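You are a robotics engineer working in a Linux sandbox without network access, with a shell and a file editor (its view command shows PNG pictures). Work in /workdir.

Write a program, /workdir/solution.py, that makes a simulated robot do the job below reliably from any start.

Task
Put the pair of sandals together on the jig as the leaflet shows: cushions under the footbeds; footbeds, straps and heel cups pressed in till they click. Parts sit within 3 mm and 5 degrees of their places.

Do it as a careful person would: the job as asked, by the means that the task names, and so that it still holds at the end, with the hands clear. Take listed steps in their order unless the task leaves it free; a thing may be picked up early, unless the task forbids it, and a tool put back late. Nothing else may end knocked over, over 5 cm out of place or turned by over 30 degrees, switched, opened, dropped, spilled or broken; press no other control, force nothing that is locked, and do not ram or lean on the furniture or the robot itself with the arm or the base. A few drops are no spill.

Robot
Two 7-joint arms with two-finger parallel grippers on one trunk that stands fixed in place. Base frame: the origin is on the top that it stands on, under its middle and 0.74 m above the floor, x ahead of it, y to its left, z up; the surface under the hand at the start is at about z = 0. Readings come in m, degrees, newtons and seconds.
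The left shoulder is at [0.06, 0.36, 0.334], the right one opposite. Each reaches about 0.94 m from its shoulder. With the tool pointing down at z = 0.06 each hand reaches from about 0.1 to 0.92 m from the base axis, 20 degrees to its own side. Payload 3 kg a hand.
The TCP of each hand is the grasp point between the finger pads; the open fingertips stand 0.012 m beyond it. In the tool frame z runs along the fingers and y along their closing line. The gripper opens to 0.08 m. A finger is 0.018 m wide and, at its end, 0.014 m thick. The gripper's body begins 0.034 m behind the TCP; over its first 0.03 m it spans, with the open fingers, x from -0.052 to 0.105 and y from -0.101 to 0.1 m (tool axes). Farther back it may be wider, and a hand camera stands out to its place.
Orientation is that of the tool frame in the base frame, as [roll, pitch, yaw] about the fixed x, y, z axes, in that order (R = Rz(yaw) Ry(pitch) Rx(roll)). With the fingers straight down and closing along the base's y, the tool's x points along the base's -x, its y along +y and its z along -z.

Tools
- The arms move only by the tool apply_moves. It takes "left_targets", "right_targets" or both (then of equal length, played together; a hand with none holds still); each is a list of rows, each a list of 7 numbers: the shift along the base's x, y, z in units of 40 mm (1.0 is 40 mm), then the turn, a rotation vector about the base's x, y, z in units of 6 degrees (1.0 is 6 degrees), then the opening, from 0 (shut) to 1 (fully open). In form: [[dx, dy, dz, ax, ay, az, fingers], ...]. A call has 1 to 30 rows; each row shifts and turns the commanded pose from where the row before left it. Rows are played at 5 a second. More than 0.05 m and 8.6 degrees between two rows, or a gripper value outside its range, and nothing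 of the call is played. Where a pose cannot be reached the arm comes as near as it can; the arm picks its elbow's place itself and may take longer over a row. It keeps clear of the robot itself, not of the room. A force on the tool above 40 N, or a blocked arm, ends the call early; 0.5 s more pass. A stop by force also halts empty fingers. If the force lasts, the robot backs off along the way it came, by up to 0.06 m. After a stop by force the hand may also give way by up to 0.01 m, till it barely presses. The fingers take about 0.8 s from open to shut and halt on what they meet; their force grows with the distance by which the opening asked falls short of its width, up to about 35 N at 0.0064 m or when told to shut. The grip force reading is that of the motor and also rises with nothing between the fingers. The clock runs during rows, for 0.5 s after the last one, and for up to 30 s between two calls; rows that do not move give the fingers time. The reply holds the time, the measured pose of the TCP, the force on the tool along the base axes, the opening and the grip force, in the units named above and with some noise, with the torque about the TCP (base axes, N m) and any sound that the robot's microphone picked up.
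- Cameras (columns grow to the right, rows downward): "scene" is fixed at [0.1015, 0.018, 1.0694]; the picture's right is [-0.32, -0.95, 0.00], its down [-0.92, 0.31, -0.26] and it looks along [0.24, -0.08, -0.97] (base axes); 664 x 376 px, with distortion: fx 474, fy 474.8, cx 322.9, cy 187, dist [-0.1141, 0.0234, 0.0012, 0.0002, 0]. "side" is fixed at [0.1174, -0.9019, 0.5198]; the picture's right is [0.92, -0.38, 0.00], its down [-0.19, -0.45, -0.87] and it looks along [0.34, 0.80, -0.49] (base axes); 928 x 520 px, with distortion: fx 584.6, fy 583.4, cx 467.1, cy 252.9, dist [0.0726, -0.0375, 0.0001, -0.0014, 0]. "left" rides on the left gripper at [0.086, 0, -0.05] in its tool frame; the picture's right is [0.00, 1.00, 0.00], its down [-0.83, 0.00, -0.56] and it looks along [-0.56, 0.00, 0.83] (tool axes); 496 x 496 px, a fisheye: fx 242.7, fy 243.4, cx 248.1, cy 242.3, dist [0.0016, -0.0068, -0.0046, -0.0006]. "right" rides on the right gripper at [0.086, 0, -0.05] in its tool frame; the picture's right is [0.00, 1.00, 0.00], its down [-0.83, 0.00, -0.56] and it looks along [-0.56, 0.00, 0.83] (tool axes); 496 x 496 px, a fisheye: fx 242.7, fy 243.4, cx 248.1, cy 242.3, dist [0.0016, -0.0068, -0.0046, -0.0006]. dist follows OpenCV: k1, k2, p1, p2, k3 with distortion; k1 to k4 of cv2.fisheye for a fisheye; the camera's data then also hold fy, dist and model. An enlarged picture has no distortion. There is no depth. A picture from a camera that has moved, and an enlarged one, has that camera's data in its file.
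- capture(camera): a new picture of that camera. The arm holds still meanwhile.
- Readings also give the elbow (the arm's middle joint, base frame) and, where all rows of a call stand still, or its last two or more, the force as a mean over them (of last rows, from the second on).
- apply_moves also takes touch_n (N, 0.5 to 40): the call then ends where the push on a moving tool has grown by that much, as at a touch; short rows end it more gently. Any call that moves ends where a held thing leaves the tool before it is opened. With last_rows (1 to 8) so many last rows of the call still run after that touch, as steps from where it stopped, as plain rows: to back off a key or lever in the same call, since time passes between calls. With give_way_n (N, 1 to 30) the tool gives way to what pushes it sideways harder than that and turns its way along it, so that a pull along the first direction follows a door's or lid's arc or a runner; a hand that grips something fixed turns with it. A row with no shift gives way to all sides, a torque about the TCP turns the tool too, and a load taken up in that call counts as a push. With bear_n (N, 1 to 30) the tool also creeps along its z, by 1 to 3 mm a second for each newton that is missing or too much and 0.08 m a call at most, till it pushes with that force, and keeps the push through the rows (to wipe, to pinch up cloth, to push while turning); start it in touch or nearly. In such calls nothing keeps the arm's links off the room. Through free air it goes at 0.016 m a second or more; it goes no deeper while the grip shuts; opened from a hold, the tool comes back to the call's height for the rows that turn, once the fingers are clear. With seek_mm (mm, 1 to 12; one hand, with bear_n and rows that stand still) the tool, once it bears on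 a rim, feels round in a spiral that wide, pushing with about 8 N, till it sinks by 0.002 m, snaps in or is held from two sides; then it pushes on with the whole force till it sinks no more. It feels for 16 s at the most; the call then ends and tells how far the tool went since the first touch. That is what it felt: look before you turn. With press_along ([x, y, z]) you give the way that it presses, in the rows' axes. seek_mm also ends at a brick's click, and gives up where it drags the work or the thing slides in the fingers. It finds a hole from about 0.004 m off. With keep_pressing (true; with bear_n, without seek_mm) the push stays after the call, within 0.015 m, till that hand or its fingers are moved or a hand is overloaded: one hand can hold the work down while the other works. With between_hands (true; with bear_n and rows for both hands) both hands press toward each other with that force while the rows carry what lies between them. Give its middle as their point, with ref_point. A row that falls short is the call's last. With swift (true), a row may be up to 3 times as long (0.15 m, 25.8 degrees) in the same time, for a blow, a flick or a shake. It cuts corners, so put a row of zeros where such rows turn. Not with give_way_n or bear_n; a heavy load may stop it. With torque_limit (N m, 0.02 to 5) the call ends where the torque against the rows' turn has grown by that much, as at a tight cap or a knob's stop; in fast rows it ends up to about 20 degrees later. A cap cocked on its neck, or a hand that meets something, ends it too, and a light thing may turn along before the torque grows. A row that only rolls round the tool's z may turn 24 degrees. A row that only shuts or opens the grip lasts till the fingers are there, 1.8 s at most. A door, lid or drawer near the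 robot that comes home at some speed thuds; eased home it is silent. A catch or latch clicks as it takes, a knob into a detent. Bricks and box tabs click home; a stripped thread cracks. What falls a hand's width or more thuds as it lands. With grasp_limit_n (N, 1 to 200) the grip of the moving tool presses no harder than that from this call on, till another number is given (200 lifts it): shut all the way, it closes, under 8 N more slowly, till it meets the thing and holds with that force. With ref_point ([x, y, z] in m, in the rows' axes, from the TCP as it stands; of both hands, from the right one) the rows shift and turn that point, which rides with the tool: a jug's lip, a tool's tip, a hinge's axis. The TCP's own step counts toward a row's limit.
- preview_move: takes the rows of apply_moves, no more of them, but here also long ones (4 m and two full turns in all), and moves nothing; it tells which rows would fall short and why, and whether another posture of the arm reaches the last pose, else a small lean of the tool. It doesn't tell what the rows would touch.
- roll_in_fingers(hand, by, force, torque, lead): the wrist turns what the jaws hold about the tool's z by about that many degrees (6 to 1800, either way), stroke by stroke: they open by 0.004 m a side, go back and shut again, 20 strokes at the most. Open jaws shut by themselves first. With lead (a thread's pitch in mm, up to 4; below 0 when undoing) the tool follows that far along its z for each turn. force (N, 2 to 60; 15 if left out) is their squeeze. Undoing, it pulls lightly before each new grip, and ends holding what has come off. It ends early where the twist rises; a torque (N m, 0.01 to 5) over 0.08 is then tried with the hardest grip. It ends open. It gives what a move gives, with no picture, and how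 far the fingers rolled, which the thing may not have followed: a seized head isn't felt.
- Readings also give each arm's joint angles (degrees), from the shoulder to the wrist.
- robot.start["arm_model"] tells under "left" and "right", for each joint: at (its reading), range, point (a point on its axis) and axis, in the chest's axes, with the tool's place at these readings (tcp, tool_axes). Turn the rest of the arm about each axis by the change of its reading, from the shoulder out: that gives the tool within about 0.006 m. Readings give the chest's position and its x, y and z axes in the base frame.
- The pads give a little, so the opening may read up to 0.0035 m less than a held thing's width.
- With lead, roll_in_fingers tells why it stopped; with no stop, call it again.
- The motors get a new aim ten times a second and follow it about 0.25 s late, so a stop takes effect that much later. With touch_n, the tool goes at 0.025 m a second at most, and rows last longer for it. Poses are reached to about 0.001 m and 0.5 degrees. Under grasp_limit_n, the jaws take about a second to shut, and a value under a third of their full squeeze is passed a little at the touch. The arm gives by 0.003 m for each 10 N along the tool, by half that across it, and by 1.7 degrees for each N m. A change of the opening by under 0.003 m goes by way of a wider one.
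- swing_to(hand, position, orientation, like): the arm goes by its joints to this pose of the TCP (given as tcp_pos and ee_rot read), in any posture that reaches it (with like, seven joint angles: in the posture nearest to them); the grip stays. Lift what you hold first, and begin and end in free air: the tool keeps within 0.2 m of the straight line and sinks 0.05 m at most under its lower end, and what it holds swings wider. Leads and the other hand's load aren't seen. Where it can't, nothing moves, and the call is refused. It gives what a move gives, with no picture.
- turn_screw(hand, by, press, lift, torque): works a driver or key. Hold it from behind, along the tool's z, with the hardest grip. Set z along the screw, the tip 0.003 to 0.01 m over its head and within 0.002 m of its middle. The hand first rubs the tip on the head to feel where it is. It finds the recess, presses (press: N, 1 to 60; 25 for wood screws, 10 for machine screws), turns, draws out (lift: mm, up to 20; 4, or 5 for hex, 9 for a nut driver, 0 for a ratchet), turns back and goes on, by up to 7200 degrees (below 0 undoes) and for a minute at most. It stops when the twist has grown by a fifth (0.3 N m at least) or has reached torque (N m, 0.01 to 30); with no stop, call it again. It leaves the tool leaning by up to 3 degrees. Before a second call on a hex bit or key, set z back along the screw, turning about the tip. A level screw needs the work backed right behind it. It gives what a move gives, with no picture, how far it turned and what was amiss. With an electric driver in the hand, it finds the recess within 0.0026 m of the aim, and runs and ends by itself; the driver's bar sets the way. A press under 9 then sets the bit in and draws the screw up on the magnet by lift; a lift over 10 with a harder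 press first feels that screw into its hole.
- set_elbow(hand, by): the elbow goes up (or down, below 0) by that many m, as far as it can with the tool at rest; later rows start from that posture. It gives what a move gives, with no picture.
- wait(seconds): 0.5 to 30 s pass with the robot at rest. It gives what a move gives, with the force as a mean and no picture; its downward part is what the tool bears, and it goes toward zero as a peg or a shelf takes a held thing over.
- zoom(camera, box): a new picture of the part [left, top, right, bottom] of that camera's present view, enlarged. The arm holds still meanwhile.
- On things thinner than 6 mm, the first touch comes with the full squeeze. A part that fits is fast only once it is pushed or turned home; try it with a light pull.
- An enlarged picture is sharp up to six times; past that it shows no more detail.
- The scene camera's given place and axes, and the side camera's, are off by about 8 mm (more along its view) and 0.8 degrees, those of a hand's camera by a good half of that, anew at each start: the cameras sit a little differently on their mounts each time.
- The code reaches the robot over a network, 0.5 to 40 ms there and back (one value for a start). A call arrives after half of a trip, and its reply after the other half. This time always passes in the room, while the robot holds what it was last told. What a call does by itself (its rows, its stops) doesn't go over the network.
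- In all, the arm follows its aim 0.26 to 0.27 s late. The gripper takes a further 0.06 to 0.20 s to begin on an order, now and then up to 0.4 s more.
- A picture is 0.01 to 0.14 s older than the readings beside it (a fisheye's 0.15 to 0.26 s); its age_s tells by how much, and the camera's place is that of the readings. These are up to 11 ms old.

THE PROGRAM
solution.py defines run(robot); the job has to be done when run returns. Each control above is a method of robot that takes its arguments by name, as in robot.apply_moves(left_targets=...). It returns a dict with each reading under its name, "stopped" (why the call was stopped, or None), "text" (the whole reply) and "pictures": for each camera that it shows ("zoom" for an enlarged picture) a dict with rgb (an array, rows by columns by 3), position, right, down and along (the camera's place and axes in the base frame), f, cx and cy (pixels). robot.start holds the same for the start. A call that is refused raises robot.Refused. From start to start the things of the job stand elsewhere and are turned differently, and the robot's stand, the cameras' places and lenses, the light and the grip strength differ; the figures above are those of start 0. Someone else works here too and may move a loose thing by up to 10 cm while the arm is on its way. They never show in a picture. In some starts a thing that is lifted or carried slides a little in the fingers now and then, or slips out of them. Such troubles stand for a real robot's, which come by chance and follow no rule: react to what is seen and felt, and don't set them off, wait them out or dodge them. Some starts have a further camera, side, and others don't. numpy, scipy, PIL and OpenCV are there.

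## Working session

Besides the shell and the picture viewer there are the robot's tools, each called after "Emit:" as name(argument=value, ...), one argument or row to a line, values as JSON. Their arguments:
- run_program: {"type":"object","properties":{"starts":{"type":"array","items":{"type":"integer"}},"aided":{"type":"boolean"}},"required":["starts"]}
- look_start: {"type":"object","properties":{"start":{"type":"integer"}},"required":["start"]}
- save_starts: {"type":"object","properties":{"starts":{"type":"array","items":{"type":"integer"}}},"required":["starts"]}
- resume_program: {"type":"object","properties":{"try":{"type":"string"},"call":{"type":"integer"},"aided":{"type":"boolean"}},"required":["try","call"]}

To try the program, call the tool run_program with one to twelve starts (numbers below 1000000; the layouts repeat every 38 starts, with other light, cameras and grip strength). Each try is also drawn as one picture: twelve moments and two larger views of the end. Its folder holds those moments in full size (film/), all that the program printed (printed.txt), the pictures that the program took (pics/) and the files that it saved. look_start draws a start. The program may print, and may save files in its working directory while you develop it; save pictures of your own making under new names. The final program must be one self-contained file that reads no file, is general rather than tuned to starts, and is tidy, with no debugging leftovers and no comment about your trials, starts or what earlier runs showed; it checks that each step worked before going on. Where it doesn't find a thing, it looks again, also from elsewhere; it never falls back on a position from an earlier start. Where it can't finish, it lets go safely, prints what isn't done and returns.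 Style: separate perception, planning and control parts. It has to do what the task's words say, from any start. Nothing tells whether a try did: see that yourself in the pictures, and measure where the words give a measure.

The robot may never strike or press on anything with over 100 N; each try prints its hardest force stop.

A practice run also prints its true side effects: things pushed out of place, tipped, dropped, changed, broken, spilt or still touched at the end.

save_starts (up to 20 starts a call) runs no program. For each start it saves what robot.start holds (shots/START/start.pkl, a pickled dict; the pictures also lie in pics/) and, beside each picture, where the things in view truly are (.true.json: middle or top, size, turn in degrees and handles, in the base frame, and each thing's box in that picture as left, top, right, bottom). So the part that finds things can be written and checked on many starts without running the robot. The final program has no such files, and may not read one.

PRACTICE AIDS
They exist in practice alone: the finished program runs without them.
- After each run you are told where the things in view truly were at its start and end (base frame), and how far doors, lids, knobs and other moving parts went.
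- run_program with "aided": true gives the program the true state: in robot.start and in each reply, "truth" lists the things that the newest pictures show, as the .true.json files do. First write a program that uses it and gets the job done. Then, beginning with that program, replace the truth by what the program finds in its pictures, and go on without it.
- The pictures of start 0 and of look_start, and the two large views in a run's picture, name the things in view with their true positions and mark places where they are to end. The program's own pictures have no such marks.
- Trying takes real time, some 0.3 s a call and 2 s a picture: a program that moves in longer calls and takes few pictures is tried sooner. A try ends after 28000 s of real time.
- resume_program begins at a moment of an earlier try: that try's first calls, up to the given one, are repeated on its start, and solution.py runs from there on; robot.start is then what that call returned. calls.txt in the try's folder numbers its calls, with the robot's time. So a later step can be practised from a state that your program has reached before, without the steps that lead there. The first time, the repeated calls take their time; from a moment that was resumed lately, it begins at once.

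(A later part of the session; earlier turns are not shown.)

```bash
cd /workdir/dev; cat src/60_control.py src/70_scout.py src/80_job.py
```

```text
# ======================================================================================================================
# Control
# ======================================================================================================================


class Setback(Exception):
    """A step didn't go as planned."""


class Body:
    """The robot, its latest readings and the sounds that it has heard."""

    def __init__(self, robot):
        self.robot, self.readings, self.sounds, self.rested = robot, robot.start, [], True

    def call(self, control, **arguments):
        """Runs a control that gives readings, and tells why it was stopped, if it was."""
        try:
            self.readings = getattr(self.robot, control)(**arguments)
        except self.robot.Refused as refusal:
            raise Setback(f"the robot refused a move ({refusal})") from refusal
        self.sounds += [line for line in self.readings["text"].splitlines() if line.startswith("heard")]
        self.rested = control == "wait"
        return self.readings["stopped"]

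    def rest(self):
        """Lets the arms come to rest, so that a picture, which is a little older than the readings, agrees with them."""
        if not self.rested:
            self.call("wait", seconds=0.5)

    def heard(self, sound):
        return sum(line.count(sound) for line in self.sounds)


class Arm:
    """One arm with its gripper and its camera."""
    ROW_SHIFT, ROW_TURN = 40 * MM, 6 * DEG

    def __init__(self, body, hand):
        start = body.robot.start
        self.body, self.hand, self.eye = body, hand, Eye()
        self.chain = Chain(start["arm_model"][hand], start["chest position"])
        self.finder = View(start["pictures"][hand], self.eye, self.tool, self.opening)
        self.fingers = 1.0

    def reading(self, name):
        return self.body.readings[f"{self.hand}_{name}"]

    @property
    def tool(self):
        return frame(self.reading("tcp_pos"), Rotation.from_euler("xyz", self.reading("ee_rot"), degrees=True).as_matrix())

    @property
    def posture(self):
        return np.radians(self.reading("joint angles")) * self.chain.signs

    @property
    def opening(self):
        return self.reading("opening")

    def rows(self, shift, spin, count, **options):
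        row = [*(shift / count / self.ROW_SHIFT).tolist(), *(spin / count / self.ROW_TURN).tolist(), self.fingers]
        return self.body.call("apply_moves", **{f"{self.hand}_targets": [row] * count}, **options)

    def move(self, target, step=25 * MM, **options):
        """Goes straight to a pose, by so much a row."""
        shift, spin = difference(self.tool, target)
        count = int(max(length(shift) / step, length(spin) / self.ROW_TURN)) + 1
        return self.rows(shift, spin, min(count, 30), **options)

    def settle(self, target, tolerance):
        """Corrects what a move has left over, till the tool is within a tolerance of a pose."""
        for _ in range(5):
            shift, spin = difference(self.tool, target)
            if length(shift * (1, 1, 0.7)) < tolerance and length(spin) < 0.5 * DEG:
                return
            self.rows(0.8 * shift, 0.8 * spin, 1 + int(length(shift) / 0.02 + length(spin) / self.ROW_TURN))
        if length(difference(self.tool, target)[0]) > 2.5 * MM:
            raise Setback("the arm falls short of a pose")

    def swing(self, posture):
        tool = self.chain.tool(posture)
        angles = Rotation.from_matrix(tool[:3, :3]).as_euler("xyz", degrees=True)
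        return self.body.call("swing_to", hand=self.hand, position=tool[:3, 3].tolist(), orientation=angles.tolist(),
                              like=np.degrees(posture * self.chain.signs).tolist())

    def grip(self, opening):
        if abs(opening / WIDEST - self.fingers) > 0.01:
            self.fingers = float(np.clip(opening / WIDEST, 0, 1))
            self.rows(np.zeros(3), np.zeros(3), 1)

    def bear_down(self, force, rows, **options):
        return self.rows(np.zeros(3), np.zeros(3), rows, bear_n=force, press_along=[0, 0, -1], **options)

    def shows(self, points):
        self.finder.tool, self.finder.opening = self.tool, self.opening
        return self.finder.shows(points)

    def view(self, thing=None, margin=10 * MM):
        """A new picture, enlarged on a thing and a margin around it if one is given."""
        self.body.rest()
        box = np.r_[0, 0, self.finder.size]
        if thing is not None and self.shows(thing.sparse_skin).any():
            points = thing.sparse_skin[self.shows(thing.sparse_skin)]
            pixels = self.finder.project(np.concatenate([points + margin * way for way in (X, -X, Y, -Y, Z, -Z)]))
            box = np.r_[np.maximum(pixels.min(0) - 6, 0), np.minimum(pixels.max(0) + 6, self.finder.size)]
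        if length(box[2:] - box[:2]) > 400:
            picture = self.body.robot.capture(camera=self.hand)["pictures"][self.hand]
        else:
            picture = self.body.robot.zoom(camera=self.hand, box=box.astype(int).tolist())["pictures"]["zoom"]
        return View(picture, self.eye, self.tool, self.opening)


# What a hand holds: the part, the hold that it has on it, and the part's pose in the tool frame.
Load = namedtuple("Load", "part hold pose")


class Mover:
    """Moves one arm at a time along planned ways, with the other one parked, and keeps track of what it holds."""

    def __init__(self, robot, scene):
        self.body, self.scene = Body(robot), scene
        self.arms = {hand: Arm(self.body, hand) for hand in HANDS}
        self.chains = {hand: arm.chain for hand, arm in self.arms.items()}
        self.arm, self.load, self.random = self.arms[HANDS[0]], None, np.random.default_rng(0)

    def planner(self, *left_out):
        return Planner(self.chains, self.scene, *left_out)

    def take_turn(self, hand):
        if hand != self.arm.hand:
            self.park()
            self.arm = self.arms[hand]

    def park(self):
        if travel(self.arm.posture, PARKED) > 0.3:
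            self.go(PARKED[None], np.zeros(1))

    def go(self, postures, costs):
        """Swings to the best of some postures that there is a way to."""
        arm, other = self.arm, self.arms[other_hand(self.arm.hand)]
        held = [self.load.part] if self.load else []
        pilot = Pilot(arm.chain, Terrain(self.scene.points(*held)), other.chain, other.posture)
        skin = carry(self.load.pose, held[0].kind.shape.sparse_skin) if held else np.zeros((0, 3))
        costs, direct = costs + 0.25 * travel(postures, arm.posture), True
        for _ in range(4 if len(postures) else 0):
            end = postures[costs.argmin()]
            way = pilot.way(arm.posture, end, skin, self.random, direct)
            try:
                stopped = next(filter(None, map(arm.swing, way or ())), None)
            except Setback:
                way, stopped, direct = None, None, False
            self.check_load()
            if stopped:
                raise Setback(f"a swing ended early ({stopped})")
            if way:
                return
            costs = costs + 0.7 * (travel(postures, end) < 1)
        raise Setback("there is no way to a pose")

    def rise(self, height):
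        self.arm.move(raised(self.arm.tool, height))
        self.check_load()

    def check_load(self):
        """Brings the held part's pose up to date, and notices if it has left the fingers."""
        if self.load:
            part, hold, pose = self.load
            part.pose = self.arm.tool @ pose
            if self.arm.opening < 0.4 * hold.width * MM - MM or "left the" in (self.body.readings["stopped"] or ""):
                self.load = None
                raise Lost(part, "slipped out of the fingers")


class Lost(Setback):
    """A part isn't where it was believed to be."""

    def __init__(self, part, how):
        super().__init__(f"the {part.kind.name} {how}")
        self.part = part


# ======================================================================================================================
# The job
# ======================================================================================================================


def merit(match):
    """How convincing a match is, or nothing where it doesn't show the part."""
    return match.edges + 0.5 * match.colour if match.edges > 0.5 and match.colour > 0.55 and match.sight > 0.4 else 0


class Scout:
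    """Takes the cameras around and keeps the scene up to date with what they show."""
    STRIPS = (-0.2, -0.4, 0.0, -0.6, 0.2, -0.8, 0.4, -1.0, 0.6, 0.8, 1.0)
    AROUND_JIG = 0.55

    def __init__(self, mover, scene):
        self.mover, self.scene = mover, scene
        self.outlooks = []

    def go_to_strip(self, y):
        hand = "left" if y > 0.05 else "right"
        self.mover.take_turn(hand)
        self.mover.arm.grip(WIDEST)
        self.mover.go(*self.mover.planner().station(hand, y))
        return (-0.04, y - 0.14, 0), (0.76, y + 0.14, 0)

    def go_to_outlook(self, point, distance, hands=HANDS):
        """Brings a camera to bear on a point, from another side than the last times."""
        planner = self.mover.planner()
        for hand in sorted(hands, key=lambda name: name != self.mover.arm.hand):
            postures, costs = planner.outlook(hand, point, distance, self.outlooks[-4:])
            if len(postures):
                self.mover.take_turn(hand)
                self.mover.arm.grip(WIDEST)
                self.mover.go(postures, costs)
                self.outlooks.append(self.mover.arm.tool)
                return
        raise Setback("no camera can be brought to a place")

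    def strips(self):
        """The strips of the table that are worth a look: all of them till the jig is found, then those around it."""
        for jig in self.scene.all_of(JIG):
            return sorted(y for y in self.STRIPS if abs(y - jig.middle[1]) < self.AROUND_JIG)
        return self.STRIPS

    def get_bearings(self):
        """Finds the jig, learns how the cameras sit, maps all that stands around and finds the parts."""
        taken = {}
        while ahead := [y for y in self.strips() if y not in taken]:
            area, arm = self.go_to_strip(ahead[0]), self.mover.arm
            views = taken[ahead[0]] = [arm.view()]
            arm.eye.cast = colour_cast([first for first, *_ in taken.values() if first.eye is arm.eye])
            if self.scene.lacking(JIG):
                self.discover(views[0], [JIG], *area, loose=play(8, 8, 8, 0, 0, 8))
            for shift in ((-0.04, 0, 0), (0.04, -0.04 * np.sign(ahead[0] - arm.chain.shoulder[1]), 0)):
                arm.move(frame(shift) @ arm.tool)
                views.append(arm.view())
        if self.scene.lacking(JIG):
            raise Setback("the jig wasn't found")
        self.map_obstacles(taken.values())
        for hand in HANDS:
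            self.calibrate(hand)
        self.map_obstacles(taken.values())
        self.survey(KINDS)

    def map_obstacles(self, groups):
        points = standing(np.concatenate([relief(views) for views in groups]))
        for chain in self.mover.chains.values():
            points = points[(length((points - chain.shoulder)[:, :2]) > 0.12) | (points[:, 2] < 0.06)]
        self.scene.obstacles = points
        self.scene.bare = np.concatenate([bare_table(views[0]) for views in groups])
        for thing in self.scene.things:
            self.account_for(thing)

    def account_for(self, thing):
        """Takes a thing's own points out of the obstacles."""
        scene, skin = self.scene, thing.skin
        near = cKDTree(skin[:, :2]).query(scene.obstacles[:, :2], distance_upper_bound=16 * MM)[0] < np.inf
        scene.obstacles = scene.obstacles[~near | (scene.obstacles[:, 2] > skin[:, 2].max() + 0.04)]
        scene.bare = np.concatenate([scene.bare, thinned(skin * (1, 1, 0), 4 * MM)])

    def calibrate(self, hand):
        """Learns how a camera sits on its hand, from pictures of the jig from several sides."""
        jig, views = self.scene.all_of(JIG)[0], []
        for distance in (0.3, 0.27, 0.36, 0.27, 0.3):
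            self.go_to_outlook(jig.middle, distance, [hand])
            views.append(self.mover.arm.view(jig))
        match = align(views, jig, [], play(10, 10, 0.3, 0, 0, 3), 14 * MM, mount_play=play(6, 6, 6, 0.7, 0.7, 0.7))
        if match.edges < 0.4:
            raise Setback("the jig's pictures don't agree with each other")
        jig.pose = match.pose

    def survey(self, kinds):
        """Looks for parts all around the jig, and from lower down and other sides if some are still missing."""
        for y in self.strips():
            area = self.go_to_strip(y)
            self.discover(self.mover.arm.view(), kinds, *area)
        for y, x in product(self.strips(), (0.12, 0.4, 0.62)):
            missing = [kind for kind in kinds if self.scene.lacking(kind)]
            if missing:
                with suppress(Setback):
                    self.search_near(np.array([x, y, 0]), missing)

    def search_near(self, point, kinds, floors=(0,)):
        self.go_to_outlook(point, 0.3)
        self.discover(self.mover.arm.view(), kinds, point - 0.18, point + 0.18, floors)

    def discover(self, view, kinds, low, high, floors=(0,), loose=play(5, 5, 0.5, 0, 0, 8)):
        """Searches an area of a picture for things not yet known, and checks each find in an enlarged picture."""
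        search = Search(view, low, high)
        for kind in kinds:
            tried = []
            for score, pose in search.proposals(kind, floors):
                guess = Thing(kind, pose)
                if score < 0.55 or len(tried) == 3 or any(length(guess.middle - place) < 0.03 for place in tried):
                    continue
                if self.has_room(guess):
                    tried.append(guess.middle)
                    self.examine(guess, floors, loose)

    def has_room(self, thing):
        known = Terrain(np.concatenate([np.zeros((0, 3))] + [other.skin for other in self.scene.things]))
        core = carry(thing.pose, thing.kind.shape.core)
        return (known.headroom(core, 2 * MM) < np.minimum(core[:, 2], -MM)).mean() < 0.2

    def examine(self, guess, floors, loose):
        search = Search(self.mover.arm.view(guess, 20 * MM), guess.middle, guess.middle)
        rivals = next((pair.values() for pair in (SOLES, FOOTBEDS) if guess.kind in pair.values()), [guess.kind])
        found = [Thing(kind, match.pose, merit(match) - 0.05 * (lean(match.pose) > 0.5)) for kind in rivals
                 for match in search.matches(kind, self.scene.things, floors, loose) if merit(match)]
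        best = max(filter(self.has_room, found), key=lambda thing: thing.merit, default=None)
        if best:
            best.pose[2, 3] *= best.kind is not JIG
            self.scene.add(best)
            if best in self.scene.things:
                self.account_for(best)

    def track(self, thing, loose=play(4, 4, 0.5, 0, 0, 6), reach=5 * MM):
        """Measures a thing anew in an enlarged picture; tells whether it was seen there."""
        match = align([self.mover.arm.view(thing)], thing, self.scene.others(thing), loose, reach)
        if match.edges < 0.42:
            return False
        self.scene.move(thing, match.pose)
        return True

    def glance(self):
        """Checks that the loose parts near the hand still lie where they did, and finds those that don't."""
        view = self.mover.arm.view()
        for part in self.scene.loose(*KINDS):
            if length(part.middle - view.tool[:3, 3]) < 0.25 and not (self.mover.load and part is self.mover.load.part):
                match = align([view], part, self.scene.others(part), play(3, 3, 0, 0, 0, 4), 3 * MM)
                if match.sight > 0.6 and match.edges < 0.35 and not self.track(part):
                    self.scene.things.remove(part)
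                    self.discover(view, [part.kind], part.middle - 0.14, part.middle + 0.14)

    def find_again(self, part):
        """Searches around the place where a part was lost, from one side after the other."""
        self.scene.things = self.scene.others(part)
        floors = MM * np.array([0, JIG_TOP, JIG_TOP + SOLE_TOP, JIG_TOP + SOLE_TOP + 8])
        for _ in range(3):
            if self.scene.lacking(part.kind):
                self.search_near(part.middle * (1, 1, 0), [part.kind], floors)

    def measure_load(self, loose, reach):
        """Measures how the held part sits in the fingers."""
        mover = self.mover
        mover.body.rest()
        mover.check_load()
        part = mover.load.part
        view = mover.arm.view(part)
        match = align([view], part, self.scene.others(part), loose, reach, view.tool)
        if match.edges < 0.35:
            raise Setback(f"the {part.kind.name} can't be made out in the fingers")
        part.pose = match.pose
        mover.load = mover.load._replace(pose=inverse(view.tool) @ match.pose)


class Job:
    """Goes through the leaflet's steps, checking each and trying again where one goes wrong."""
    TRIES = 9
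    IN_FINGERS = play(3, 0.7, 3, 1, 6, 2)

    def __init__(self, robot):
        self.scene = Scene()
        self.mover = Mover(robot, self.scene)
        self.scout = Scout(self.mover, self.scene)
        self.done, self.failed = [], []

    def work(self):
        self.mover.take_turn(HANDS[1])
        self.mover.park()
        self.scout.get_bearings()
        for kind, side in STEPS:
            self.step(kind, side)
            self.done.append((kind, side))

    def step(self, kind, side):
        trouble = None
        for _ in range(self.TRIES):
            try:
                if trouble:
                    self.recover(trouble)
                trouble = None
                if self.mount(kind, side):
                    return
            except Setback as setback:
                print(f"{kind.name}: {setback}")
                trouble = setback
        raise Setback(f"the {kind.name} couldn't be put in")

    def recover(self, trouble):
        if self.mover.load:
            self.put_aside()
        if isinstance(trouble, Lost):
            self.scout.find_again(trouble.part)

    def mount(self, kind, side):
        """Brings a part into its seat, or else to a place from which that is easier; tells whether it sits."""
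        if not self.scene.loose(kind):
            self.scout.survey([kind])
        base, parts = self.scene.base_for(kind, side), self.scene.loose(kind)
        planners = [self.mover.planner(part) for part in parts]
        for plan in (Planner.to_seat, Planner.relay):
            transfer = cheapest(plan(planner, part, seat_on(base, kind), self.failed) for planner, part in zip(planners, parts))
            if transfer:
                self.failed.append(transfer)
                self.pick(transfer)
                if plan is Planner.relay:
                    self.set_down(transfer.goal)
                    return False
                self.insert(base, transfer.goal)
                return True
        raise Setback("none was found that a hand can take")

    def pick(self, transfer):
        mover, part, width = self.mover, transfer.part, transfer.hold.width * MM
        in_hand = inverse(transfer.pick.tool) @ part.pose
        mover.take_turn(transfer.hand)
        arm = mover.arm
        mover.go(transfer.pick.postures, transfer.pick.costs)
        arm.grip(transfer.pick.opening)
        if not self.scout.track(part):
            self.failed.pop()
            raise Lost(part, "isn't where it was")
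        self.scout.glance()
        room = mover.planner(part).room(part.pose @ inverse(in_hand), width, leeway=0.7 * MM)
        if room is None:
            raise Setback("there is no room for the hand")
        arm.grip(room[0])
        try:
            arm.settle(raised(part.pose @ inverse(in_hand), transfer.pick.lift), 1.5 * MM)
            arm.move(raised(part.pose @ inverse(in_hand), 20 * MM), 12 * MM)
            if not self.scout.track(part, reach=3 * MM):
                raise Lost(part, "isn't where it was")
            if arm.move(part.pose @ inverse(in_hand), 5 * MM, touch_n=6) and length(difference(arm.tool @ in_hand, part.pose)[0]) > 2.5 * MM:
                raise Setback("the hand met something on its way down")
            arm.settle(part.pose @ inverse(in_hand), 0.7 * MM)
            arm.grip(0)
            if not -4.5 * MM < arm.opening - width < 3 * MM:
                raise Lost(part, "isn't between the fingers as it should be")
        except Setback:
            arm.grip(room[0])
            mover.rise(transfer.pick.lift + transfer.pick.tool[2, 3] - arm.tool[2, 3])
            raise
        in_hand[[0, 2], 3] = (inverse(arm.tool) @ part.pose)[[0, 2], 3]
        mover.load = Load(part, transfer.hold, in_hand)
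        mover.rise(transfer.pick.lift)
        self.scout.measure_load(self.IN_FINGERS, 4 * MM)

    def hover(self, goal):
        """Carries the held part to above a goal; gives the hand's stop there."""
        mover = self.mover
        part, hold, in_hand = mover.load
        stop = mover.planner(part).stop(mover.arm.hand, raised(goal, 2 * MM) @ inverse(in_hand), Thing(part.kind, goal), hold.width * MM)
        if stop is None:
            raise Setback("as it sits in the fingers it can't be put down there")
        mover.go(stop.postures, stop.costs)
        self.scout.measure_load(self.IN_FINGERS, 5 * MM)
        return stop

    def insert(self, base, goal):
        mover, arm, part = self.mover, self.mover.arm, self.mover.load.part
        kind = part.kind
        on_base = inverse(base.pose) @ goal
        stop = self.hover(goal)

        def tool_at(height):
            return raised(base.pose @ on_base, height) @ inverse(mover.load.pose)

        self.scout.track(base, play(2, 2, 0.5, 0, 0, 1.5), 3 * MM)
        over_rim, clicks = (kind.lead - kind.drop + 5) * MM, mover.body.heard("snap")
        arm.settle(tool_at(stop.lift), 2 * MM)
        for attempt in range(4):
            arm.move(tool_at(over_rim), 12 * MM)
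            self.scout.measure_load(self.IN_FINGERS, 3 * MM)
            self.scout.track(base, play(0.7, 0.7, 0.3, 0, 0, 0.4), 1.5 * MM)
            arm.settle(tool_at(over_rim - 2 * MM), 0.45 * MM)
            arm.move(tool_at(-4 * MM), 2 * MM, touch_n=5)
            if attempt and arm.tool[2, 3] - tool_at(0)[2, 3] > 2 * MM and mover.body.heard("snap") == clicks:
                arm.bear_down(12, 10, seek_mm=4)
            sunk = arm.tool[2, 3] - tool_at(0)[2, 3] < (0.7 if kind.drop else 2) * MM
            if sunk and kind.clicks and mover.body.heard("snap") == clicks:
                arm.bear_down(14, 8)
            if mover.body.heard("snap") > clicks or (sunk and not kind.clicks):
                break
            mover.check_load()
        else:
            mover.rise(stop.lift)
            raise Setback("it doesn't go into its place")
        self.release(stop)
        seat = raised(base.pose @ on_base, -kind.drop * MM)
        part.pose = seat
        if not self.scout.track(part, play(2, 2, 2, 2, 2, 2), 3 * MM):
            raise Lost(part, "isn't in its place")
        shift, angle = deviation(kind, part.pose, seat)
        if shift > 2.5 * MM or angle > 4 * DEG:
            raise Setback("it doesn't sit right")
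        part.base = base

    def release(self, stop):
        self.mover.check_load()
        self.mover.load = None
        self.mover.arm.grip(stop.opening)
        self.mover.rise(stop.lift)

    def set_down(self, goal):
        mover, arm, part = self.mover, self.mover.arm, self.mover.load.part
        stop = self.hover(goal)
        arm.move(raised(goal, 10 * MM) @ inverse(mover.load.pose), 12 * MM)
        self.scout.measure_load(self.IN_FINGERS, 3 * MM)
        arm.move(raised(goal, -4 * MM) @ inverse(mover.load.pose), 2 * MM, touch_n=4)
        self.release(stop)
        part.pose = raised(part.pose, -part.skin[:, 2].min())
        if not self.scout.track(part):
            raise Lost(part, "didn't stay where it was put")

    def put_aside(self):
        """Lays the held part on a free place of the table."""
        part, hold, in_hand = self.mover.load
        planner = self.mover.planner(part)
        for rest in rests(part.kind):
            for goals in planner.free_places(part.kind, rest):
                stops = [planner.stop(self.mover.arm.hand, raised(goal, 2 * MM) @ inverse(in_hand), Thing(part.kind, goal),
                                      hold.width * MM) for goal in goals]
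                if any(stops):
                    return self.set_down(raised(cheapest(stops).tool, -2 * MM) @ in_hand)
        raise Setback(f"there is no free place for the {part.kind.name}")

    def wind_up(self):
        """Lets go of what is still held, takes the hand clear and tells what isn't done."""
        with suppress(Setback):
            if self.mover.load:
                self.put_aside()
        with suppress(Setback):
            self.mover.park()
        names = {side: name for name, side in SIDES.items()}
        left_over = [f"{kind.name} ({names[side]} sandal)" for kind, side in STEPS[len(self.done):]]
        print("Not done: " + ", ".join(left_over) if left_over else "Both sandals are together.")


def run(robot):
    job = Job(robot)
    try:
        job.work()
    except Setback as setback:
        print(f"Giving up: {setback}")
    job.wind_up()
```

```bash
cd /workdir/dev; cat hooks.py build.sh ed.py rp.py sf.py t_plan.py data.py; ls /workdir /workdir/runs 2>/dev/null | head -80
```

```text
# ---- development hooks (not part of the final program) ----
import os, pickle, time, traceback, json
np.set_printoptions(precision=2,suppress=True,linewidth=220)
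_LOG=open('dev.txt','w',buffering=1); _N=[0]; _J=[None]; _TRUTH=[None]; _T0=time.time()
def _log(*a):
    t=_J[0].mover.body.readings['time'] if _J[0] else 0
    print(f'{t:7.1f}',*a,file=_LOG)
def _e(a,b):
    s,r=difference(b,a); return np.r_[s/MM,r/DEG].round(1)
def _overlay(v,t,others,text):
    im=v.rgb[...,::-1].copy()
    for p,c in ((t[0],None),):
        tr=_trace(v,p,others,max(.5*MM,1.3*v.pixel_size(p.middle)))
        met=(tr.strengths*np.exp(-.5*(tr.distances/max(.8*MM,1.3*v.pixel_size(p.middle)))**2)).max(1,initial=0)
        for u,m in zip(v.project(tr.points),met): cv2.circle(im,tuple(int(round(a)) for a in u),1,(0,255,0) if m>.35 else (0,0,255),-1)
    cv2.putText(im,text,(3,14),0,.45,(0,0,0),3);cv2.putText(im,text,(3,14),0,.45,(0,255,255),1)
    return im
_trace=trace_edges; _align=align
def _true(kind,pose):
    if not _TRUTH[0]: return ''
    m=Thing(kind,pose).middle; L=[t for t in _TRUTH[0] if t['name'].replace('sandal ','')==kind.name]
    if not L: return ''
    t=min(L,key=lambda t:length(m-t['centre'])); per=360/kind.turns
    dy=(np.degrees(np.arctan2(pose[1,0],pose[0,0]))-t['yaw']-(90 if kind is JIG else 0)+per/2)%per-per/2
    return f"TRUE-err {((m-t['centre'])/MM).round(1)} yaw {dy*(kind.turns<3):.1f} tilt {lean(pose)/DEG:.1f}/{t['tilt']}"
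def align(views,thing,others,loose,reach,pivot=None,**k):
    import sys
    who=sys._getframe(1).f_code.co_name; corr=views[0].eye.correction
    m=_align(views,thing,others,loose,reach,pivot,**k)
    if who in('matches','<listcomp>','<genexpr>','glance'): return m
    _N[0]+=1; v=views[0]
    _log(f'  #{_N[0]} {who} {thing.kind.name} e{m.edges:.2f} c{m.colour:.2f} s{m.sight:.2f} d',_e(m.pose,thing.pose),_true(thing.kind,m.pose), _e(v.eye.correction,np.eye(4)) if k else '')
    os.makedirs('fits',exist_ok=True)
    try: cv2.imwrite(f'fits/{_N[0]}.jpg',_overlay(v,[Thing(thing.kind,m.pose)],others,f'{_N[0]} {who} {thing.kind.name} {m.edges:.2f}'),[1,85])
    except Exception as e: _log('overlay',e)
    pickle.dump(dict(who=who,views=[x.no for x in views],corr=corr,cast=v.eye.cast,kind=thing.kind.name,pose=thing.pose,others=[(o.kind.name,o.pose) for o in others],loose=loose,reach=reach,pivot=pivot,out=tuple(m),truth=_TRUTH[0]),open('fits.pkl','ab'))
    return m
_view=Arm.view; _V=[0]
def _v(self,*a,**k):
    v=_view(self,*a,**k); _V[0]+=1; v.no=_V[0]
    d={k:x for k,x in v.__dict__.items() if k not in('eye','rgb')}; d['jpg']=cv2.imencode('.jpg',v.rgb[...,::-1],[1,96,cv2.IMWRITE_JPEG_SAMPLING_FACTOR,cv2.IMWRITE_JPEG_SAMPLING_FACTOR_444])[1]; d['hand']=self.hand; d['corr']=v.eye.correction; d['cast']=v.eye.cast; d['time']=self.body.readings['time']
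    pickle.dump(d,open('views.pkl','ab')); return v
Arm.view=_v
def _wrap(cls,name,fmt=lambda *a,**k:'',post=None):
    f=getattr(cls,name,None)
    if f is None: return
    def g(self,*a,**k):
        _log(name,fmt(*a,**k))
        try: r=f(self,*a,**k)
        except Setback as s:
            if not hasattr(s,'seen'): s.seen=1; _log('SETBACK in',name,':',s)
            raise
        if post: post(self,r)
        return r
    setattr(cls,name,g)
def _dump(tag):
    j=_J[0]; sc=j.scene
    pickle.dump(dict(things=[(t.kind.name,t.pose,t.merit,None if t.base is None else sc.things.index(t.base)) for t in sc.things],obstacles=sc.obstacles.astype(np.float16),bare=sc.bare.astype(np.float16),eyes={h:(a.eye.correction,a.eye.cast) for h,a in j.mover.arms.items()},model=_START['arm_model'],chest=_START['chest position']),open(f'scene_{tag}.pkl','wb'))
def _post_bear(self,r):
    for t in self.scene.things: _log('   found',t.kind.name,t.middle.round(3),round(t.merit,2),'lean',round(lean(t.pose)/DEG))
    _dump('0')
_wrap(Scout,'get_bearings',post=_post_bear)
for _n in ('survey','find_again','search_near','calibrate'): _wrap(Scout,_n)
_wrap(Job,'step',lambda k,s:f'======== {k.name} {s} real {time.time()-_T0:.0f} cpu {time.process_time():.0f}')
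_wrap(Job,'pick',lambda t:f'{t.hand} {t.part.kind.name} at {t.part.middle.round(3)} hold {t.hold.point} tilt {lean(t.pick.tool@frame(rotation=DOWN))/DEG:.0f} cost {t.cost:.1f} lift {t.pick.lift:.3f}')
for _n in ('insert','set_down','put_aside','release','wind_up','press_home','inspect'): _wrap(Job,_n)
_call=Body.call
def _c(self,control,**k):
    try: r=_call(self,control,**k)
    except Setback as s: _log('    REFUSED',control,k.get('position'),np.round(k.get('like',0)),s); raise
    R=self.readings; extra=[x for x in R['text'].split('\n') if not x.startswith(('left_','left joints','right_','right joints','chest','time','stopped','truth'))]
    h=_J[0].mover.arm.hand
    if control!='wait' or r or extra:
        rows=k.get(h+'_targets'); d=f"{len(rows)}x {(np.sum(rows,0)[:3]*40).round(1)} f{rows[-1][6]*80:.0f}" if rows else ''
        _log('   ',control[:5],d,{a:b for a,b in k.items() if a.endswith(('_n','_mm'))} or '',R[h+'_tcp_pos'],'F',R[h+'_wrist_force'],'op',R[h+'_opening'],(r or '')[:110],[e[:110] for e in extra] or '',np.round(R[h+'_joint angles']) if control=='swing_to' else '')
    return r
Body.call=_c
_run=run
def run(robot):
    global _START
    _START=robot.start
    class Proxy:
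        def __getattr__(self,n):
            f=getattr(robot,n)
            if n in('start','Refused'): return f
            def g(**k):
                r=f(**k)
                if 'truth' in r: _TRUTH[0]=r['truth']
                return r
            return g
    init=Job.__init__
    def _i(self,r): init(self,r); _J[0]=self
    Job.__init__=_i
    try: _run(Proxy())
    except Exception: traceback.print_exc(file=_LOG); print(traceback.format_exc()[-900:])
    _dump('end'); _log('END real',round(time.time()-_T0),'cpu',round(time.process_time()))
#!/bin/bash
cd /workdir/dev; cat src/*.py > ../solution.py; if [ "$1" != final ]; then cat hooks.py $1 >> ../solution.py; fi; python -m pyflakes ../solution.py 2>/dev/null | head; python -m py_compile ../solution.py; wc -l ../solution.py
def ed(f,*pairs):
    p='/workdir/dev/src/'+f if not f.startswith('/') else f; s=open(p).read()
    for a,b in zip(pairs[::2],pairs[1::2]):
        assert s.count(a)==1,(s.count(a),a); s=s.replace(a,b)
    open(p,'w').write(s)
def between(f,a,b,new):
    p='/workdir/dev/src/'+f; s=open(p).read(); i=s.index(a); j=s.index(b,i+1) if b else len(s)
    open(p,'w').write(s[:i]+new+s[j:])
from data import *
from mont import mont
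import glob
def stream(f):
    out=[]
    with open(f,'rb') as h:
        try:
            while 1: out.append(pickle.load(h))
        except EOFError: return out
def rdir(r): return sorted(glob.glob(f'/workdir/runs/{r}' if '_' in str(r) else f'/workdir/runs/*_start{r}'))[-1]
class Views:
    def __init__(s,r): s.D=stream(rdir(r)+'/views.pkl')
    def __len__(s): return len(s.D)
    def __getitem__(s,no):
        d=dict(s.D[no-1]); v=View.__new__(View); v.__dict__.update(d); v.rgb=cv2.imdecode(d['jpg'],1)[...,::-1].copy(); v.eye=Eye(); v.eye.correction=d['corr']; v.eye.cast=d['cast']; return v
def fits(r): return [None]+stream(rdir(r)+'/fits.pkl')
def scene(r,tag='0'):
    d=pickle.load(open(rdir(r)+f'/scene_{tag}.pkl','rb')); sc=Scene(); sc.things=[Thing(KN[n],p,m) for n,p,m,b in d['things']]
    for t,x in zip(sc.things,d['things']): t.base=None if x[3] is None else sc.things[x[3]]
    sc.obstacles=d['obstacles'].astype(float); sc.bare=d['bare'].astype(float)
    return {h:Chain(d['model'][h],d['chest']) for h in HANDS},sc
import sys,glob,cv2
from mont import mont
r=sys.argv[1]; d=sorted(glob.glob(f'/workdir/runs/{r}' if '_' in r else f'/workdir/runs/*_start{r}'))[-1]
n=[]
for a in sys.argv[2:]:
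    n+= list(range(int(a.split('-')[0]),int(a.split('-')[1])+1)) if '-' in a else [int(a)]
cv2.imwrite('/workdir/pics/m1.png',mont([cv2.imread(f'{d}/fits/{i}.jpg') for i in n],min(len(n),4 if len(n)>6 else 3)))
from data import *
import time,sys
def scene_for(s):
    st=pickle.load(open(f'/workdir/shots/{s}/start.pkl','rb'))
    chains={h:Chain(st['arm_model'][h],st['chest position']) for h in HANDS}
    sc=Scene(); 
    for t in truth(s):
        k=tkind(t['name']); p=tpose(t)
        if t['tilt']>5: p=frame((*t['centre'][:2],0),turn(2,t['yaw']*DEG))@rests(k)[1]
        sc.things.append(Thing(k,p))
    j=sc.all_of(JIG)[0].middle
    an=[t.middle[0] for t in sc.all_of(STRAPS[2])]
    x0=max(.535,max(an)+.04) if s!=25 else .5
    P=lattice(np.arange(x0,x0+.15,.003),j[1]+np.arange(-.21,.21,.003)); W=lattice([.76],np.arange(-1,.7,.003),[1.])
    sc.obstacles=np.r_[np.c_[P,(P[:,0]-x0)*1.73],W,lattice(np.arange(-.05,.08,.003),np.arange(-.04,.04,.003),[.1])]
    sc.bare=lattice(np.arange(.1,.66,.005),j[1]+np.arange(-.42,.42,.005),[0])
    return chains,sc
def desc(t): return f"{t.hand[0]}{t.part.kind.holds.index(t.hold) if t.hold is not t.part.kind.holds[0] else ''}{'/%d'%round(lean(t.pick.tool@frame(rotation=DOWN))/DEG) if t.pick.tool[2,2]>-.999 else ''}:{t.cost:.0f}"
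if __name__=='__main__':
  for s in map(int,sys.argv[1:]):
    chains,sc=scene_for(s); t0=time.time(); o=[]
    for kind,side in STEPS:
        base=sc.base_for(kind,side); seat=seat_on(base,kind); parts=sc.loose(kind)
        if not parts: o.append('.'); continue
        t=cheapest(Planner(chains,sc,p).to_seat(p,seat) for p in parts); part=t.part if t else parts[0]
        if t: o.append(desc(t))
        else:
            r=Planner(chains,sc,part).relay(part,seat); o.append(f'RELAY[{desc(r)}]' if r else f'NONE[{kind.name} {part.middle[:2]}]')
        part.pose=seat; part.base=base
    print(s,' '.join(o),round(time.time()-t0),flush=True)
from load import *
from truth import truth
import pickle
KN={k.name:k for k in [JIG]+[s[0] for s in STEPS]}
def tkind(n): return KN.get(n.replace('sandal ',''))
def tpose(t):
    k=tkind(t['name']); R=turn(2,(t['yaw']+(90 if k is JIG else 0))*DEG)
    p=frame(np.array(t['centre'])-R@k.shape.middle,R)
    if abs(p[2,3])<.0012: p[2,3]=0
    return p
def dataset(s):
    L=pickle.load(open(f'/workdir/runs/018_start{s}/log.pkl','rb')); eyes={h:Eye() for h in HANDS}; V=[]
    for l in L:
        v=View(l['pic'],eyes[l['hand']],l['tool'],.08); v.tag=l['tag']; v.hand=l['hand']; v.q=l['q']; V.append(v)
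    return V,eyes,[(tkind(t['name']),tpose(t)) for t in truth(s)]
SETS=(5,11,16,25,27,36)
def overlay(v,things,others=(),up=1,text=''):
    im=cv2.resize(v.rgb[...,::-1],None,fx=up,fy=up,interpolation=cv2.INTER_CUBIC)
    for t in things:
        tr=trace_edges(v,t,[o for o in others if o is not t],max(.5*MM,1.3*v.pixel_size(t.middle)))
        met=(tr.strengths*np.exp(-.5*(tr.distances/max(.8*MM,1.3*v.pixel_size(t.middle)))**2)).max(1,initial=0)
        for u,m in zip(v.project(tr.points),met):
            x,y=np.round((u+.5)*up-.5).astype(int); im[y:y+1,x:x+1]=(0,255,0) if m>.35 else (0,0,255); 
            if up>1 or v.distortion is None: cv2.circle(im,(x,y),1,(0,255,0) if m>.35 else (0,0,255),-1)
    if text: cv2.putText(im,text,(3,14),0,.45,(0,0,0),3);cv2.putText(im,text,(3,14),0,.45,(0,255,255),1)
    return im
def err(a,b):
    s,r=difference(b,a); return np.r_[s/MM,r/DEG].round(2)
def calibrated(s):
    V,eyes,T=dataset(s); cal=pickle.load(open('/workdir/dev/cal18.pkl','rb'))
    for h in HANDS: eyes[h].correction=cal.get((s,h),np.eye(4))
    jig=Thing(*T[0])
    if s==36: align([v for v in V if v.hand=='right' and v.tag.startswith('tile') and v.shows(jig.sparse_skin).mean()>.3],jig,[],play(.3,.3,.3,0,0,.5),.014,mount_play=play(6,6,6,.7,.7,.7))
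    for h in HANDS:
        fs=[v for v in V if v.hand==h and v.tag.startswith('fish') and v.tag.endswith(' 0')]
        if fs: eyes[h].cast=colour_cast(fs)
    return V,eyes,[Thing(*t) for t in T]
/workdir:
__pycache__
dev
pics
runs
shots
solution.py
start0

/workdir/runs:
003_start0
004_start0
005_start0
006_start0
007_start0
008_start0
009_start0
010_start0
011_start0
012_start0
013_start0
014_start0
015_start0
016_start0
017_start0
018_start11
018_start16
018_start25
018_start27
018_start36
018_start5
019_start11
019_start3
020_start11
```

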